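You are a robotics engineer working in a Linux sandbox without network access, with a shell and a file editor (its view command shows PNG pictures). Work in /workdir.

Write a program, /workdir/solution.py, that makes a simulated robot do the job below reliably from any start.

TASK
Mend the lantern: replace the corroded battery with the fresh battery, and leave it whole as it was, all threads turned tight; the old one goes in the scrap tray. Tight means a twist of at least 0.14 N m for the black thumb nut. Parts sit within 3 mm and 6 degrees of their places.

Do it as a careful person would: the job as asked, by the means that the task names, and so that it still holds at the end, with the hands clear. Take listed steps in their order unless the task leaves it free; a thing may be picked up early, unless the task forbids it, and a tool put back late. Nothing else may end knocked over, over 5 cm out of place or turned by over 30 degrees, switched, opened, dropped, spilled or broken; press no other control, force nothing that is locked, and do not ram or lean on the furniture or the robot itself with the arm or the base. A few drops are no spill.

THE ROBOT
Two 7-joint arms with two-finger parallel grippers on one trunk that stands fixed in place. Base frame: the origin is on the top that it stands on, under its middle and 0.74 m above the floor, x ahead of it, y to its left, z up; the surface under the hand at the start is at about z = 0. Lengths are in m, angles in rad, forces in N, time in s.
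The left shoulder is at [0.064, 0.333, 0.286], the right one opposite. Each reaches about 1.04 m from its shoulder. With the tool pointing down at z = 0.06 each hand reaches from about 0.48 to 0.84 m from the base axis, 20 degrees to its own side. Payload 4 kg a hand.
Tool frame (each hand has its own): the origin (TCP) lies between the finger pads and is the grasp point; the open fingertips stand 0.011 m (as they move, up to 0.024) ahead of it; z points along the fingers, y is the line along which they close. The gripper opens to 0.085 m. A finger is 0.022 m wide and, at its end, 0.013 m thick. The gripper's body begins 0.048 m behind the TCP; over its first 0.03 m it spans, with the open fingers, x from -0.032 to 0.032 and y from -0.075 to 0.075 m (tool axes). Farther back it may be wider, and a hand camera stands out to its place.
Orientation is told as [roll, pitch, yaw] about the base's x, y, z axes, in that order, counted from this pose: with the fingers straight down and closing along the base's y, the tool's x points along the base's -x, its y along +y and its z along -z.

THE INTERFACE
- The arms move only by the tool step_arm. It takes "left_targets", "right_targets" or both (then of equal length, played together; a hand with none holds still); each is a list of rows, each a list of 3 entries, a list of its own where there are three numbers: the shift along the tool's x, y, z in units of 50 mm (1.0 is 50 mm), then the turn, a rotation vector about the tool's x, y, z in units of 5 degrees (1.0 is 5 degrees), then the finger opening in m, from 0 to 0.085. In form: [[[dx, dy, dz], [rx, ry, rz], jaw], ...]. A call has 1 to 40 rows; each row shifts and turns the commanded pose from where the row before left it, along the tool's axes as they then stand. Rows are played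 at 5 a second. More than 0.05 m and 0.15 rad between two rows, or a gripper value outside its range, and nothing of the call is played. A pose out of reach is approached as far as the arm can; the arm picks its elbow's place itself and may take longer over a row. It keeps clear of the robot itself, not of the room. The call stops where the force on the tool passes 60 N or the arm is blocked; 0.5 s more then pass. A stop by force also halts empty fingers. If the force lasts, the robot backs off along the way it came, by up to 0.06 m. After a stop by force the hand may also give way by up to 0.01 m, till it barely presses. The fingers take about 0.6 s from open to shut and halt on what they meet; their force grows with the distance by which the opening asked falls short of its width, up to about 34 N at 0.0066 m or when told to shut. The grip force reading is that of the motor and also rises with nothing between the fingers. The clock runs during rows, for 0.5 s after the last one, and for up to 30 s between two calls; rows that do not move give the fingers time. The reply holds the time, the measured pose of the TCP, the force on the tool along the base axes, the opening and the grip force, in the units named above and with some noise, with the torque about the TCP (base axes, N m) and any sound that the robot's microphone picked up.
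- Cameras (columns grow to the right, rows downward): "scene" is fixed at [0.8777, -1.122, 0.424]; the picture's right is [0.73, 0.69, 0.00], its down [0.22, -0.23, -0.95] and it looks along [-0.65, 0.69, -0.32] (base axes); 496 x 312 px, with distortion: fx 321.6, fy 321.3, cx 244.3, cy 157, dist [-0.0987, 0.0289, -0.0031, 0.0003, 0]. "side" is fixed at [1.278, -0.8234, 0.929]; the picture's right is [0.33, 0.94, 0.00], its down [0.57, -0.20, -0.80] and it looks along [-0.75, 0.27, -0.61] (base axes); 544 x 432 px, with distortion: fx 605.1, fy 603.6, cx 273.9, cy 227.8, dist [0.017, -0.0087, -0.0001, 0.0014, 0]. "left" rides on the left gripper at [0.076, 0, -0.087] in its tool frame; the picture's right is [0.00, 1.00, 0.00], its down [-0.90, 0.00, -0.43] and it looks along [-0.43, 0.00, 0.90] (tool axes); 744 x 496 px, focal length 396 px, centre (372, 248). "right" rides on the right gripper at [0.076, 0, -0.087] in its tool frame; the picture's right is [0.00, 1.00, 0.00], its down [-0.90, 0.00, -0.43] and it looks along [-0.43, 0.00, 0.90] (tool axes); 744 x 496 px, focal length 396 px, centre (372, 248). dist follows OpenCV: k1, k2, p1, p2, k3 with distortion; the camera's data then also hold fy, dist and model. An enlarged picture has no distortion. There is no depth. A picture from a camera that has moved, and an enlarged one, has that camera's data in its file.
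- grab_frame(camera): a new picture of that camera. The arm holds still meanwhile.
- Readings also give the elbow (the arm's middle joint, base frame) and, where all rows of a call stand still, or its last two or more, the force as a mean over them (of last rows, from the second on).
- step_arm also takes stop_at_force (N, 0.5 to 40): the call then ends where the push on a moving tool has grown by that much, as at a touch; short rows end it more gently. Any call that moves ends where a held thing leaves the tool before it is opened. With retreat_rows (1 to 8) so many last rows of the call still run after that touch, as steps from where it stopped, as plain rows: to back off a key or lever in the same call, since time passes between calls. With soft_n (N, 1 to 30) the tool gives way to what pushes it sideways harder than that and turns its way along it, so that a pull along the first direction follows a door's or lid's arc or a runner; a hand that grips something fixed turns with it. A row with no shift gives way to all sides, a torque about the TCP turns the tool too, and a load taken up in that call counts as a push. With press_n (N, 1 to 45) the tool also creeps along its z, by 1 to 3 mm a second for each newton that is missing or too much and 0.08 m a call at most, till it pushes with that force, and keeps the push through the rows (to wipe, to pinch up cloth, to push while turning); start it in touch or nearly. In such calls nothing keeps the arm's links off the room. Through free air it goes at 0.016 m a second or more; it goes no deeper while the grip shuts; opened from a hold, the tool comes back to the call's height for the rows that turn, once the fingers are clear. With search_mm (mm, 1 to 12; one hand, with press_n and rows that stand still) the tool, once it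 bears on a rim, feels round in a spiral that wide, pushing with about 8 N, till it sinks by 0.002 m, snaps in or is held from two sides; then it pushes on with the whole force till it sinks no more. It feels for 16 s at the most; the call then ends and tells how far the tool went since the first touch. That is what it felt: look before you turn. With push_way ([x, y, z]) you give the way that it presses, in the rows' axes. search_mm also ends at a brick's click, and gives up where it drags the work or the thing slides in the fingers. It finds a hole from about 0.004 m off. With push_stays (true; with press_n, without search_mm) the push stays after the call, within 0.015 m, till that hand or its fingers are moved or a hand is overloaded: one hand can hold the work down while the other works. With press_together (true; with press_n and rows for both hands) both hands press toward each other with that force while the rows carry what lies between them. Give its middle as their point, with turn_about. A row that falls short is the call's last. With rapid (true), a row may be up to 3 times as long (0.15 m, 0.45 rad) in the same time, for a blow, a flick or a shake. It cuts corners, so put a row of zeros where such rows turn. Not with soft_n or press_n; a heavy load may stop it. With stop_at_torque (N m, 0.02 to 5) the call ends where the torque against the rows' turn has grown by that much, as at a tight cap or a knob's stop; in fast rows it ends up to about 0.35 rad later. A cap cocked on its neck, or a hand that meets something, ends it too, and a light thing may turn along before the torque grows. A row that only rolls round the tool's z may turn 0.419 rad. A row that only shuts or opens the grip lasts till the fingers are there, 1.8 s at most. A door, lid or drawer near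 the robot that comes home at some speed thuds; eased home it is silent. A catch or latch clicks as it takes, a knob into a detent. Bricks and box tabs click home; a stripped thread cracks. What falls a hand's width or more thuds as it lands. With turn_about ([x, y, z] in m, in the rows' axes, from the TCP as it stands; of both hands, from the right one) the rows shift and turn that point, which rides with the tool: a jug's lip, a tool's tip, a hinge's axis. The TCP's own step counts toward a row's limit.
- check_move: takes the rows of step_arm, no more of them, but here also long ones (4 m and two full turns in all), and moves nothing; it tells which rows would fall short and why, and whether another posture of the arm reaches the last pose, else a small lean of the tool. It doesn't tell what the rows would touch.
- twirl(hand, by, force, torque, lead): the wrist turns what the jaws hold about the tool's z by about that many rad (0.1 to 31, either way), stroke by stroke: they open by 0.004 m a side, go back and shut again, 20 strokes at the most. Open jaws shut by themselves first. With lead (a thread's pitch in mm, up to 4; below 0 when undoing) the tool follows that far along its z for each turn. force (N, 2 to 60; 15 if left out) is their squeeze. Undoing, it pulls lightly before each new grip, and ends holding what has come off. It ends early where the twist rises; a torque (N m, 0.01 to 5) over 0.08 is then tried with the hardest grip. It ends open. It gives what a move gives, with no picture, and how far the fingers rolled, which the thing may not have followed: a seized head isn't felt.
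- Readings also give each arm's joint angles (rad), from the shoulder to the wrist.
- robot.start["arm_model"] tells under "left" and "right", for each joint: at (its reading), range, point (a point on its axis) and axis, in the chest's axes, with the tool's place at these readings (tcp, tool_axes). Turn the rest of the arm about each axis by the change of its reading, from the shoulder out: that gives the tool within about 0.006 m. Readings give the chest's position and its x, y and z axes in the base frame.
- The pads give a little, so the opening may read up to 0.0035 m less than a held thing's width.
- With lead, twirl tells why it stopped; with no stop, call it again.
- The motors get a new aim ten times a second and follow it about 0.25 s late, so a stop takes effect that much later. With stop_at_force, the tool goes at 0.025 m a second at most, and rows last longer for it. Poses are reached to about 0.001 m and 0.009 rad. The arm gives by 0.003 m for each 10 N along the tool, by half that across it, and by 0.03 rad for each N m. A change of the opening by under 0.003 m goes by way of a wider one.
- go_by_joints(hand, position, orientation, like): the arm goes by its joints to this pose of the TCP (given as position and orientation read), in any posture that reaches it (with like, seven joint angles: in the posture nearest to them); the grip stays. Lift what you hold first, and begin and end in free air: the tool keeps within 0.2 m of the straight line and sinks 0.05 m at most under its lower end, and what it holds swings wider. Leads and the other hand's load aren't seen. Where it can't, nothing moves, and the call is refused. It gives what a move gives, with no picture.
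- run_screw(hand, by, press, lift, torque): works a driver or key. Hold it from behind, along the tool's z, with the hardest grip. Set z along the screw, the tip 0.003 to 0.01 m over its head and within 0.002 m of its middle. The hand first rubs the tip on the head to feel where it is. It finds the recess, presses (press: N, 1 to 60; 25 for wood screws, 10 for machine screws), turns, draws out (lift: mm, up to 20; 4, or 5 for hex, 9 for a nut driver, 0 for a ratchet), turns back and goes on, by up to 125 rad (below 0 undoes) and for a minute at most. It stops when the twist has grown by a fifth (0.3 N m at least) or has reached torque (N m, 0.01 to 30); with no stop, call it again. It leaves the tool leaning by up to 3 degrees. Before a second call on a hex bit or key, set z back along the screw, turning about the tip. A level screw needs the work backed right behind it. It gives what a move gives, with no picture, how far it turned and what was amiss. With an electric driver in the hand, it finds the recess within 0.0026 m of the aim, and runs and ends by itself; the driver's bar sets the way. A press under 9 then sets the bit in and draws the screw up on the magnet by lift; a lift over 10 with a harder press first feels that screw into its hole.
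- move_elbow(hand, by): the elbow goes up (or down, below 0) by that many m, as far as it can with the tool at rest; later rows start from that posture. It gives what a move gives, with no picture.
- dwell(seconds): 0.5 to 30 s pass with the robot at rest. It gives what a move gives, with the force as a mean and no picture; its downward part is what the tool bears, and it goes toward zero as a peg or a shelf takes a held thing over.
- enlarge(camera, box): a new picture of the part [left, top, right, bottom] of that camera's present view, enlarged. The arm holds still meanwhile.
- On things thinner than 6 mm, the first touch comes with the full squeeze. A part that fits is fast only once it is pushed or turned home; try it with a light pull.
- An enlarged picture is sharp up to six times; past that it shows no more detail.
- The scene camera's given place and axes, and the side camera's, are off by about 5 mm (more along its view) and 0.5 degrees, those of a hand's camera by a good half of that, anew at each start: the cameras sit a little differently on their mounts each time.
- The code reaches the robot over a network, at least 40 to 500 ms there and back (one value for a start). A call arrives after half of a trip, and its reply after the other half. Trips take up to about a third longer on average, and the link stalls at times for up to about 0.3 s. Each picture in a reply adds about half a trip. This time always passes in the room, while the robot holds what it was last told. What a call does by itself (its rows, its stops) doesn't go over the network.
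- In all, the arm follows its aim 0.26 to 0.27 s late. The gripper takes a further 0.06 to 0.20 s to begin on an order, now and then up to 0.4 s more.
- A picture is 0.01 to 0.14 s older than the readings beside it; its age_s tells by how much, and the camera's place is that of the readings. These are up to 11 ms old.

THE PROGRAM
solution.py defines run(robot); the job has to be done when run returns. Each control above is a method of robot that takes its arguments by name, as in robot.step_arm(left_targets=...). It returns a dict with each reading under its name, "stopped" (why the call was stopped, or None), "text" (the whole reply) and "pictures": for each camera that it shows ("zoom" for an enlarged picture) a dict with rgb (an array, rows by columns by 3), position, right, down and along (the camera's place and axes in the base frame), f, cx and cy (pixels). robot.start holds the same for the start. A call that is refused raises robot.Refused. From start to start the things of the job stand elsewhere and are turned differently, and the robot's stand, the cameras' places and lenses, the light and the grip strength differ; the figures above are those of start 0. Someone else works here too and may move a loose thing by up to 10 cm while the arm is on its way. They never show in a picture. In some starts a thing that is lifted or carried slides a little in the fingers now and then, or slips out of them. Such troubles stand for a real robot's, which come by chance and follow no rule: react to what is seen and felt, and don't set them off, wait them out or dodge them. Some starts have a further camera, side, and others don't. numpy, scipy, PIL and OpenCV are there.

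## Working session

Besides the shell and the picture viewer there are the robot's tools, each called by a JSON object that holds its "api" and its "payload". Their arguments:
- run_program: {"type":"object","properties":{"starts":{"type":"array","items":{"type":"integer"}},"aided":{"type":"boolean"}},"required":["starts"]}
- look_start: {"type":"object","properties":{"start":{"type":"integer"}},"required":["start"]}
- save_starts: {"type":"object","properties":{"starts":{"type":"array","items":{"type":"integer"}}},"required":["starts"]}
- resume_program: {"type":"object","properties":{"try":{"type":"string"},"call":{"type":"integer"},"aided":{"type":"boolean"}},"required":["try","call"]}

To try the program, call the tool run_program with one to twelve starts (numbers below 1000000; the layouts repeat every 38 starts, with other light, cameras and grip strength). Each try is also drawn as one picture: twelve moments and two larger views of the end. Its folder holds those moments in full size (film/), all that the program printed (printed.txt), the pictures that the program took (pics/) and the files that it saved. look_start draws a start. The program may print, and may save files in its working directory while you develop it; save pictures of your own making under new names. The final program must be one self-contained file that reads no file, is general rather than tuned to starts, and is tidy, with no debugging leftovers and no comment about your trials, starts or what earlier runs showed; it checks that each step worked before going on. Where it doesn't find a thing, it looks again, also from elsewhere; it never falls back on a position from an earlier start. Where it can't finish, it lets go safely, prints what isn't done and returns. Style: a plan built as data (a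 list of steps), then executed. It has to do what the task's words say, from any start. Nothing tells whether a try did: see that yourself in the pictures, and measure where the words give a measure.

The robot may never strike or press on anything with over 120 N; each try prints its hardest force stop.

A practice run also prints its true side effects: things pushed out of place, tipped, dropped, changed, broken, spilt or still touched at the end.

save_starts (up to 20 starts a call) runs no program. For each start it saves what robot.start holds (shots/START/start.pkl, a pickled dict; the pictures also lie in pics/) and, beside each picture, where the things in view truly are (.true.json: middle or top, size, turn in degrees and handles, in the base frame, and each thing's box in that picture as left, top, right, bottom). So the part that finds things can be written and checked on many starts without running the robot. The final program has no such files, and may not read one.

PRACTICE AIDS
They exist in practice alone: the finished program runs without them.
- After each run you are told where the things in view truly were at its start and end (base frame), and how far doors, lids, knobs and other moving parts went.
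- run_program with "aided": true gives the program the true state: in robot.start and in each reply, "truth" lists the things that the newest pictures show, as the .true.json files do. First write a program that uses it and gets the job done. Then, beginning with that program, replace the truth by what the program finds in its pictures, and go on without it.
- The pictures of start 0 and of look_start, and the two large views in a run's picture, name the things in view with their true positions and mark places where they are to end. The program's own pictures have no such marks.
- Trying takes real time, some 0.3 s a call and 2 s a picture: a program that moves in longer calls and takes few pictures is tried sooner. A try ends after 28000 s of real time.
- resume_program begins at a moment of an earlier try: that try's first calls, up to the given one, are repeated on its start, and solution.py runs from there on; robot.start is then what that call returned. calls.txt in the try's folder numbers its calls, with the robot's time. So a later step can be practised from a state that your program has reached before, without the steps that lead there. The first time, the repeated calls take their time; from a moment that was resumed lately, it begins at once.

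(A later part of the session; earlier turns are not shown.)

{"api": "run_program", "payload": {"starts": [148,149,150,151,152,153,154,155,156,157,158,159], "aided": false}}

```text
start 148: the program ran to its end; ended at 1663 s after 369 calls; force stops 0; side effects: none; picture: runs/035_start148/film.png
truly, at the start (base frame, m): red lantern body middle [0.071, 0.156, 0.08], turned 60.0 degrees; fresh battery middle [-0.011, 0.591, 0.024], turned -94.0 degrees; white lamp deck middle [0.071, 0.156, 0.101], turned 60.0 degrees; clear lantern globe middle [0.071, 0.156, 0.107], turned 60.0 degrees; red lantern hood middle [0.071, 0.156, 0.159], turned 60.0 degrees; black thumb nut middle [0.039, 0.101, 0.161], turned 60.0 degrees; black thumb nut middle [0.104, 0.211, 0.161], turned 60.0 degrees; scrap top [0.14, 0.553, 0.004], turned 83.0 degrees; scrap tray middle [0.14, 0.553, 0.016], turned 83.0 degrees
truly, at the end (base frame, m): red lantern body middle [0.113, 0.159, 0.08], turned 17.0 degrees; fresh battery middle [-0.011, 0.591, 0.024], turned -94.0 degrees; yellow hold-down bar middle [-0.076, 0.15, 0.007], turned 107.0 degrees; white lamp deck middle [-0.175, -0.175, 0.033], turned 101.0 degrees; clear lantern globe middle [0.176, -0.049, 0.035], turned 23.0 degrees; red lantern hood middle [-0.351, -0.2, 0.022], turned 163.0 degrees; black thumb nut middle [-0.022, 0.225, 0.009], turned 169.0 degrees; black thumb nut middle [0.174, 0.024, 0.009], turned 43.0 degrees; corroded battery middle [0.113, 0.16, 0.029], turned 17.0 degrees; scrap top [0.14, 0.553, 0.004], turned 83.0 degrees; scrap tray middle [0.14, 0.553, 0.016], turned 83.0 degrees
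To take off the hood: stopped in row 7 (right hand): the held thing left the tool; the commanded pose is now the measured one.
To scrap the corroded battery: no hand gets at the corroded battery.
To scrap the corroded battery: no hand gets at the corroded battery.
To scrap the corroded battery: no hand gets at the corroded battery.
To scrap the corroded battery: no hand gets at the corroded battery.
To scrap the corroded battery: no hand gets at the corroded battery.
To scrap the corroded battery: no hand gets at the corroded battery.
To scrap the corroded battery: no hand gets at the corroded battery.
To scrap the corroded battery: no hand gets at the corroded battery.
Not done: scrap the corroded battery; put in the fresh battery; put back the bar; put back the deck; put back the globe; put back the hood; screw on the second nut; screw on the first nut; tighten the first nut; tighten the second nut; return the lantern to its place; take the hands away.

start 149: the program ran to its end; ended at 2003 s after 657 calls; force stops 0; side effects: none; picture: runs/035_start149/film.png
truly, at the start (base frame, m): red lantern body middle [0.224, -0.252, 0.08], turned -71.0 degrees; fresh battery middle [0.433, -0.453, 0.024], turned -44.0 degrees; white lamp deck middle [0.224, -0.252, 0.101], turned -71.0 degrees; clear lantern globe middle [0.224, -0.252, 0.107], turned -71.0 degrees; red lantern hood middle [0.224, -0.252, 0.159], turned -71.0 degrees; black thumb nut middle [0.203, -0.192, 0.161], turned -71.0 degrees; black thumb nut middle [0.245, -0.313, 0.161], turned -71.0 degrees; scrap top [0.345, -0.566, 0.004], turned -28.0 degrees; leaflet middle [0.409, -0.015, 0.133], turned -32.0 degrees; scrap tray middle [0.345, -0.566, 0.016], turned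 -28.0 degrees
truly, at the end (base frame, m): red lantern body middle [0.225, -0.253, 0.08], turned -71.0 degrees; fresh battery middle [0.225, -0.253, 0.029], turned -71.0 degrees; white lamp deck middle [0.225, -0.253, 0.101], turned -71.0 degrees; clear lantern globe middle [0.225, -0.253, 0.107], turned -71.0 degrees; red lantern hood middle [0.225, -0.253, 0.159], turned -71.0 degrees; black thumb nut middle [0.204, -0.192, 0.161], turned 66.0 degrees; black thumb nut middle [0.245, -0.313, 0.161], turned -75.0 degrees; corroded battery middle [0.345, -0.566, 0.028], turned -87.0 degrees; scrap top [0.345, -0.566, 0.004], turned -28.0 degrees; leaflet middle [0.409, -0.015, 0.133], turned -32.0 degrees
To put back the bar: the bar has moved.
To screw on the first nut: the first nut is not between the fingers.
To screw on the first nut: the first nut is not seen in its place.
The lantern is mended.

start 150: the program ran to its end; ended at 2263 s after 694 calls; force stops 0; side effects: none; picture: runs/035_start150/film.png
truly, at the start (base frame, m): red lantern body middle [0.231, -0.166, 0.08], turned -60.0 degrees; fresh battery middle [0.233, -0.443, 0.024], turned -13.0 degrees; white lamp deck middle [0.231, -0.166, 0.101], turned -60.0 degrees; clear lantern globe middle [0.231, -0.166, 0.107], turned -60.0 degrees; red lantern hood middle [0.231, -0.166, 0.159], turned -60.0 degrees; black thumb nut middle [0.199, -0.11, 0.161], turned -60.0 degrees; black thumb nut middle [0.263, -0.221, 0.161], turned -60.0 degrees; scrap top [0.475, -0.521, 0.004], turned -65.0 degrees; leaflet middle [0.455, -0.054, 0.133], turned -52.0 degrees; scrap tray middle [0.475, -0.521, 0.016], turned -65.0 degrees
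truly, at the end (base frame, m): red lantern body middle [0.235, -0.166, 0.08], turned -63.0 degrees; fresh battery middle [0.236, -0.166, 0.029], turned -63.0 degrees; white lamp deck middle [0.235, -0.166, 0.101], turned -63.0 degrees; clear lantern globe middle [0.236, -0.167, 0.107], turned -62.0 degrees; red lantern hood middle [0.236, -0.167, 0.159], turned -63.0 degrees; black thumb nut middle [0.206, -0.109, 0.161], turned 98.0 degrees; black thumb nut middle [0.265, -0.223, 0.161], turned -7.0 degrees; corroded battery middle [0.47, -0.518, 0.028], turned 175.0 degrees; scrap top [0.475, -0.521, 0.004], turned -65.0 degrees
To find the things on it: the leaflet is not to be seen.
To put back the deck: stopped in row 8 (left hand): the held thing left the tool; the commanded pose is now the measured one.
The lantern is mended.

start 151: the program ran to its end; ended at 1892 s after 614 calls; force stops 0; side effects: none; picture: runs/035_start151/film.png
truly, at the start (base frame, m): red lantern body middle [0.246, -0.372, 0.08], turned -21.0 degrees; fresh battery middle [0.448, -0.472, 0.024], turned -9.0 degrees; white lamp deck middle [0.246, -0.372, 0.101], turned -21.0 degrees; clear lantern globe middle [0.246, -0.372, 0.107], turned -21.0 degrees; red lantern hood middle [0.246, -0.372, 0.159], turned -21.0 degrees; black thumb nut middle [0.187, -0.348, 0.161], turned -21.0 degrees; black thumb nut middle [0.306, -0.395, 0.161], turned -21.0 degrees; scrap top [0.447, -0.678, 0.004], turned -44.0 degrees; leaflet middle [0.458, -0.221, 0.133], turned -40.0 degrees; scrap tray middle [0.447, -0.678, 0.016], turned -44.0 degrees
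truly, at the end (base frame, m): red lantern body middle [0.247, -0.371, 0.08], turned -21.0 degrees; fresh battery middle [0.246, -0.371, 0.029], turned -21.0 degrees; white lamp deck middle [0.247, -0.371, 0.101], turned -21.0 degrees; clear lantern globe middle [0.247, -0.371, 0.107], turned -21.0 degrees; red lantern hood middle [0.247, -0.371, 0.159], turned -21.0 degrees; black thumb nut middle [0.187, -0.348, 0.161], turned -76.0 degrees; black thumb nut middle [0.306, -0.394, 0.161], turned 2.0 degrees; corroded battery middle [0.447, -0.678, 0.028], turned 16.0 degrees; scrap top [0.447, -0.678, 0.004], turned -44.0 degrees
To find the things on it: the leaflet is not to be seen.
The lantern is mended.

start 152: the program ran to its end; ended at 1834 s after 620 calls; force stops 0; side effects: none; picture: runs/035_start152/film.png
truly, at the start (base frame, m): red lantern body middle [0.278, -0.412, 0.08], turned -118.0 degrees; fresh battery middle [0.553, -0.534, 0.024], turned 24.0 degrees; white lamp deck middle [0.278, -0.412, 0.101], turned -118.0 degrees; clear lantern globe middle [0.278, -0.412, 0.107], turned -118.0 degrees; red lantern hood middle [0.278, -0.412, 0.159], turned -118.0 degrees; black thumb nut middle [0.308, -0.356, 0.161], turned -118.0 degrees; black thumb nut middle [0.248, -0.468, 0.161], turned -118.0 degrees; scrap top [0.467, -0.662, 0.004], turned -46.0 degrees; leaflet middle [0.443, -0.074, 0.133], turned -29.0 degrees; scrap tray middle [0.467, -0.662, 0.016], turned -46.0 degrees
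truly, at the end (base frame, m): red lantern body middle [0.281, -0.415, 0.08], turned -119.0 degrees; fresh battery middle [0.281, -0.415, 0.029], turned -119.0 degrees; white lamp deck middle [0.282, -0.414, 0.101], turned -119.0 degrees; clear lantern globe middle [0.282, -0.415, 0.107], turned -119.0 degrees; red lantern hood middle [0.281, -0.416, 0.159], turned -119.0 degrees; black thumb nut middle [0.312, -0.359, 0.161], turned -67.0 degrees; black thumb nut middle [0.25, -0.471, 0.161], turned 69.0 degrees; corroded battery middle [0.467, -0.663, 0.028], turned -165.0 degrees; scrap top [0.467, -0.662, 0.004], turned -46.0 degrees
To take off the deck: the deck is not between the fingers.
To take off the deck: the deck is not between the fingers.
The lantern is mended.

start 153: the program ran to its end; ended at 1922 s after 613 calls; force stops 0; side effects: none; picture: runs/035_start153/film.png
truly, at the start (base frame, m): red lantern body middle [0.242, -0.438, 0.08], turned -59.0 degrees; fresh battery middle [0.417, -0.39, 0.024], turned 75.0 degrees; white lamp deck middle [0.242, -0.438, 0.101], turned -59.0 degrees; clear lantern globe middle [0.242, -0.438, 0.107], turned -59.0 degrees; red lantern hood middle [0.242, -0.438, 0.159], turned -59.0 degrees; black thumb nut middle [0.209, -0.384, 0.161], turned -59.0 degrees; black thumb nut middle [0.275, -0.493, 0.161], turned -59.0 degrees; scrap top [0.55, -0.607, 0.004], turned -37.0 degrees; leaflet middle [0.459, -0.054, 0.133], turned -56.0 degrees; scrap tray middle [0.55, -0.607, 0.016], turned -37.0 degrees
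truly, at the end (base frame, m): red lantern body middle [0.244, -0.437, 0.08], turned -59.0 degrees; fresh battery middle [0.244, -0.437, 0.029], turned -59.0 degrees; yellow hold-down bar middle [0.228, -0.41, 0.059], turned -58.0 degrees; white lamp deck middle [0.244, -0.437, 0.101], turned -59.0 degrees; clear lantern globe middle [0.244, -0.438, 0.107], turned -58.0 degrees; red lantern hood middle [0.244, -0.438, 0.159], turned -59.0 degrees; black thumb nut middle [0.21, -0.382, 0.161], turned 160.0 degrees; black thumb nut middle [0.277, -0.492, 0.161], turned -15.0 degrees; corroded battery middle [0.55, -0.606, 0.028], turned 23.0 degrees; scrap top [0.55, -0.607, 0.004], turned -37.0 degrees
To put in the fresh battery: stopped in row 11 (right hand): the held thing left the tool; the commanded pose is now the measured one.
To put back the bar: the fingers do not get round the bar.
To put back the bar: the bar has moved.
The lantern is mended.

start 154: the program ran to its end; ended at 1714 s after 585 calls; force stops 0; side effects: none; picture: runs/035_start154/film.png
truly, at the start (base frame, m): red lantern body middle [0.358, -0.297, 0.08], turned -84.0 degrees; fresh battery middle [0.195, -0.412, 0.024], turned -47.0 degrees; white lamp deck middle [0.358, -0.297, 0.101], turned -84.0 degrees; clear lantern globe middle [0.358, -0.297, 0.107], turned -84.0 degrees; red lantern hood middle [0.358, -0.297, 0.159], turned -84.0 degrees; black thumb nut middle [0.351, -0.234, 0.161], turned -84.0 degrees; black thumb nut middle [0.365, -0.361, 0.161], turned -84.0 degrees; scrap top [0.504, -0.579, 0.004], turned -72.0 degrees; leaflet middle [0.511, -0.096, 0.133], turned -51.0 degrees; scrap tray middle [0.504, -0.579, 0.016], turned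 -72.0 degrees
truly, at the end (base frame, m): red lantern body middle [0.358, -0.296, 0.08], turned -86.0 degrees; fresh battery middle [0.358, -0.295, 0.029], turned -86.0 degrees; white lamp deck middle [0.358, -0.296, 0.101], turned -86.0 degrees; clear lantern globe middle [0.358, -0.296, 0.107], turned -86.0 degrees; red lantern hood middle [0.358, -0.296, 0.159], turned -86.0 degrees; black thumb nut middle [0.354, -0.232, 0.161], turned 16.0 degrees; black thumb nut middle [0.363, -0.36, 0.161], turned 13.0 degrees; corroded battery middle [0.506, -0.58, 0.028], turned -12.0 degrees; scrap top [0.504, -0.579, 0.004], turned -72.0 degrees
The lantern is mended.

start 155: the program ran to its end; ended at 1690 s after 547 calls; force stops 0; side effects: none; picture: runs/035_start155/film.png
truly, at the start (base frame, m): red lantern body middle [0.377, 0.359, 0.08], turned -137.0 degrees; fresh battery middle [0.094, 0.076, 0.024], turned -149.0 degrees; white lamp deck middle [0.377, 0.359, 0.101], turned -137.0 degrees; clear lantern globe middle [0.377, 0.359, 0.107], turned -137.0 degrees; red lantern hood middle [0.377, 0.359, 0.159], turned -137.0 degrees; black thumb nut middle [0.424, 0.402, 0.161], turned -137.0 degrees; black thumb nut middle [0.331, 0.315, 0.161], turned -137.0 degrees; scrap top [0.26, 0.466, 0.004], turned -119.0 degrees; leaflet middle [0.513, 0.181, 0.133], turned -152.0 degrees; scrap tray middle [0.26, 0.466, 0.016], turned -119.0 degrees
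truly, at the end (base frame, m): red lantern body middle [0.38, 0.365, 0.08], turned -142.0 degrees; fresh battery middle [0.38, 0.364, 0.029], turned -142.0 degrees; white lamp deck middle [0.381, 0.365, 0.101], turned -143.0 degrees; clear lantern globe middle [0.381, 0.365, 0.107], turned -143.0 degrees; red lantern hood middle [0.381, 0.364, 0.159], turned -142.0 degrees; black thumb nut middle [0.431, 0.404, 0.161], turned -119.0 degrees; black thumb nut middle [0.33, 0.325, 0.161], turned 47.0 degrees; corroded battery middle [0.261, 0.466, 0.028], turned -179.0 degrees; scrap top [0.26, 0.466, 0.004], turned -119.0 degrees
The lantern is mended.

start 156: the program ran to its end; ended at 1913 s after 683 calls; force stops 0; side effects: none; picture: runs/035_start156/film.png
truly, at the start (base frame, m): red lantern body middle [0.263, -0.37, 0.08], turned -76.0 degrees; fresh battery middle [0.56, -0.455, 0.024], turned -49.0 degrees; white lamp deck middle [0.263, -0.37, 0.101], turned -76.0 degrees; clear lantern globe middle [0.263, -0.37, 0.107], turned -76.0 degrees; red lantern hood middle [0.263, -0.37, 0.159], turned -76.0 degrees; black thumb nut middle [0.247, -0.308, 0.161], turned -76.0 degrees; black thumb nut middle [0.279, -0.432, 0.161], turned -76.0 degrees; scrap top [0.423, -0.538, 0.004], turned -69.0 degrees; leaflet middle [0.529, -0.125, 0.133], turned -40.0 degrees; scrap tray middle [0.423, -0.538, 0.016], turned -69.0 degrees
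truly, at the end (base frame, m): red lantern body middle [0.262, -0.373, 0.08], turned -76.0 degrees; fresh battery middle [0.262, -0.372, 0.029], turned -75.0 degrees; white lamp deck middle [0.261, -0.372, 0.101], turned -76.0 degrees; clear lantern globe middle [0.262, -0.373, 0.107], turned -76.0 degrees; red lantern hood middle [0.262, -0.373, 0.159], turned -75.0 degrees; black thumb nut middle [0.246, -0.311, 0.161], turned 137.0 degrees; black thumb nut middle [0.278, -0.435, 0.161], turned -31.0 degrees; corroded battery middle [0.425, -0.538, 0.028], turned -9.0 degrees; scrap top [0.423, -0.538, 0.004], turned -69.0 degrees
To scrap the corroded battery: the corroded battery is not between the fingers.
To put back the deck: the deck has moved.
The lantern is mended.

start 157: the program ran to its end; ended at 1854 s after 622 calls; force stops 0; side effects: none; picture: runs/035_start157/film.png
truly, at the start (base frame, m): red lantern body middle [0.261, -0.42, 0.08], turned -115.0 degrees; fresh battery middle [0.48, -0.411, 0.024], turned 67.0 degrees; white lamp deck middle [0.261, -0.42, 0.101], turned -115.0 degrees; clear lantern globe middle [0.261, -0.42, 0.107], turned -115.0 degrees; red lantern hood middle [0.261, -0.42, 0.159], turned -115.0 degrees; black thumb nut middle [0.288, -0.362, 0.161], turned -115.0 degrees; black thumb nut middle [0.234, -0.478, 0.161], turned -115.0 degrees; scrap top [0.382, -0.595, 0.004], turned -77.0 degrees; scrap tray middle [0.382, -0.595, 0.016], turned -77.0 degrees; leaflet middle [0.328, -0.131, 0.133], turned -58.0 degrees
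truly, at the end (base frame, m): red lantern body middle [0.262, -0.423, 0.08], turned -114.0 degrees; fresh battery middle [0.262, -0.423, 0.029], turned -114.0 degrees; white lamp deck middle [0.262, -0.422, 0.101], turned -114.0 degrees; clear lantern globe middle [0.262, -0.422, 0.107], turned -114.0 degrees; red lantern hood middle [0.262, -0.422, 0.159], turned -114.0 degrees; black thumb nut middle [0.287, -0.364, 0.161], turned -113.0 degrees; black thumb nut middle [0.236, -0.481, 0.161], turned 95.0 degrees; corroded battery middle [0.382, -0.595, 0.028], turned 163.0 degrees; scrap top [0.382, -0.595, 0.004], turned -77.0 degrees
To find the things on it: the leaflet is not to be seen.
The lantern is mended.

start 158: the program ran to its end; ended at 1974 s after 614 calls; force stops 0; side effects: none; picture: runs/035_start158/film.png
truly, at the start (base frame, m): red lantern body middle [0.202, -0.245, 0.08], turned -92.0 degrees; fresh battery middle [0.503, -0.393, 0.024], turned -87.0 degrees; white lamp deck middle [0.202, -0.245, 0.101], turned -92.0 degrees; clear lantern globe middle [0.202, -0.245, 0.107], turned -92.0 degrees; red lantern hood middle [0.202, -0.245, 0.159], turned -92.0 degrees; black thumb nut middle [0.204, -0.181, 0.161], turned -92.0 degrees; black thumb nut middle [0.199, -0.309, 0.161], turned -92.0 degrees; scrap top [0.422, -0.572, 0.004], turned -68.0 degrees; leaflet middle [0.373, -0.014, 0.133], turned -51.0 degrees; scrap tray middle [0.422, -0.572, 0.016], turned -68.0 degrees
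truly, at the end (base frame, m): red lantern body middle [0.204, -0.245, 0.08], turned -92.0 degrees; fresh battery middle [0.204, -0.246, 0.029], turned -92.0 degrees; white lamp deck middle [0.204, -0.245, 0.101], turned -92.0 degrees; clear lantern globe middle [0.204, -0.245, 0.107], turned -91.0 degrees; red lantern hood middle [0.204, -0.245, 0.159], turned -92.0 degrees; black thumb nut middle [0.206, -0.181, 0.161], turned 9.0 degrees; black thumb nut middle [0.202, -0.309, 0.161], turned 28.0 degrees; corroded battery middle [0.423, -0.572, 0.028], turned -8.0 degrees; scrap top [0.422, -0.572, 0.004], turned -68.0 degrees; leaflet middle [0.373, -0.014, 0.133], turned -51.0 degrees
To screw on the second nut: the second nut has moved.
The lantern is mended.

start 159: the program ran to its end; ended at 1817 s after 631 calls; force stops 0; side effects: none; picture: runs/035_start159/film.png
truly, at the start (base frame, m): red lantern body middle [0.263, -0.27, 0.08], turned -96.0 degrees; fresh battery middle [0.196, -0.471, 0.024], turned 32.0 degrees; white lamp deck middle [0.263, -0.27, 0.101], turned -96.0 degrees; clear lantern globe middle [0.263, -0.27, 0.107], turned -96.0 degrees; red lantern hood middle [0.263, -0.27, 0.159], turned -96.0 degrees; black thumb nut middle [0.27, -0.206, 0.161], turned -96.0 degrees; black thumb nut middle [0.256, -0.334, 0.161], turned -96.0 degrees; scrap top [0.408, -0.574, 0.004], turned -16.0 degrees; leaflet middle [0.516, -0.15, 0.133], turned -41.0 degrees; scrap tray middle [0.408, -0.574, 0.016], turned -16.0 degrees
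truly, at the end (base frame, m): red lantern body middle [0.264, -0.269, 0.08], turned -97.0 degrees; fresh battery middle [0.265, -0.269, 0.029], turned -97.0 degrees; white lamp deck middle [0.265, -0.269, 0.101], turned -97.0 degrees; clear lantern globe middle [0.266, -0.269, 0.107], turned -96.0 degrees; red lantern hood middle [0.265, -0.27, 0.159], turned -97.0 degrees; black thumb nut middle [0.272, -0.206, 0.161], turned -64.0 degrees; black thumb nut middle [0.257, -0.333, 0.161], turned -149.0 degrees; corroded battery middle [0.409, -0.574, 0.028], turned 103.0 degrees; scrap top [0.408, -0.574, 0.004], turned -16.0 degrees
To put in the fresh battery: the fresh battery has moved.
To put in the fresh battery: the fresh battery has moved.
The lantern is mended.
```

```bash
cd /workdir; ls; ls runs | tail -30; diff -r src dev/src_e16 && echo same; wc -l src/*.py solution.py; cat runs/035_start148/printed.txt | head -80
```

```text
build.sh
dev
lay.py
lg.sh
mont.py
ov.py
ov.txt
pics
runs
shots
solution.py
src
start0
tile.py
033_start130
033_start131
033_start132
033_start133
033_start134
033_start135
034_start136
034_start137
034_start138
034_start139
034_start140
034_start141
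034_start142
034_start143
034_start144
034_start145
034_start146
034_start147
035_start148
035_start149
035_start150
035_start151
035_start152
035_start153
035_start154
035_start155
035_start156
035_start157
035_start158
035_start159
same
   224 src/a_geometry.py
    30 src/b_things.py
   251 src/c_vision.py
   226 src/d_body.py
   298 src/e_scene.py
   393 src/f_planner.py
   624 src/g_job.py
  2046 solution.py
  4092 total
To take off the hood: stopped in row 7 (right hand): the held thing left the tool; the commanded pose is now the measured one.
To scrap the corroded battery: no hand gets at the corroded battery.
To scrap the corroded battery: no hand gets at the corroded battery.
To scrap the corroded battery: no hand gets at the corroded battery.
To scrap the corroded battery: no hand gets at the corroded battery.
To scrap the corroded battery: no hand gets at the corroded battery.
To scrap the corroded battery: no hand gets at the corroded battery.
To scrap the corroded battery: no hand gets at the corroded battery.
To scrap the corroded battery: no hand gets at the corroded battery.
Not done: scrap the corroded battery; put in the fresh battery; put back the bar; put back the deck; put back the globe; put back the hood; screw on the second nut; screw on the first nut; tighten the first nut; tighten the second nut; return the lantern to its place; take the hands away.
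```

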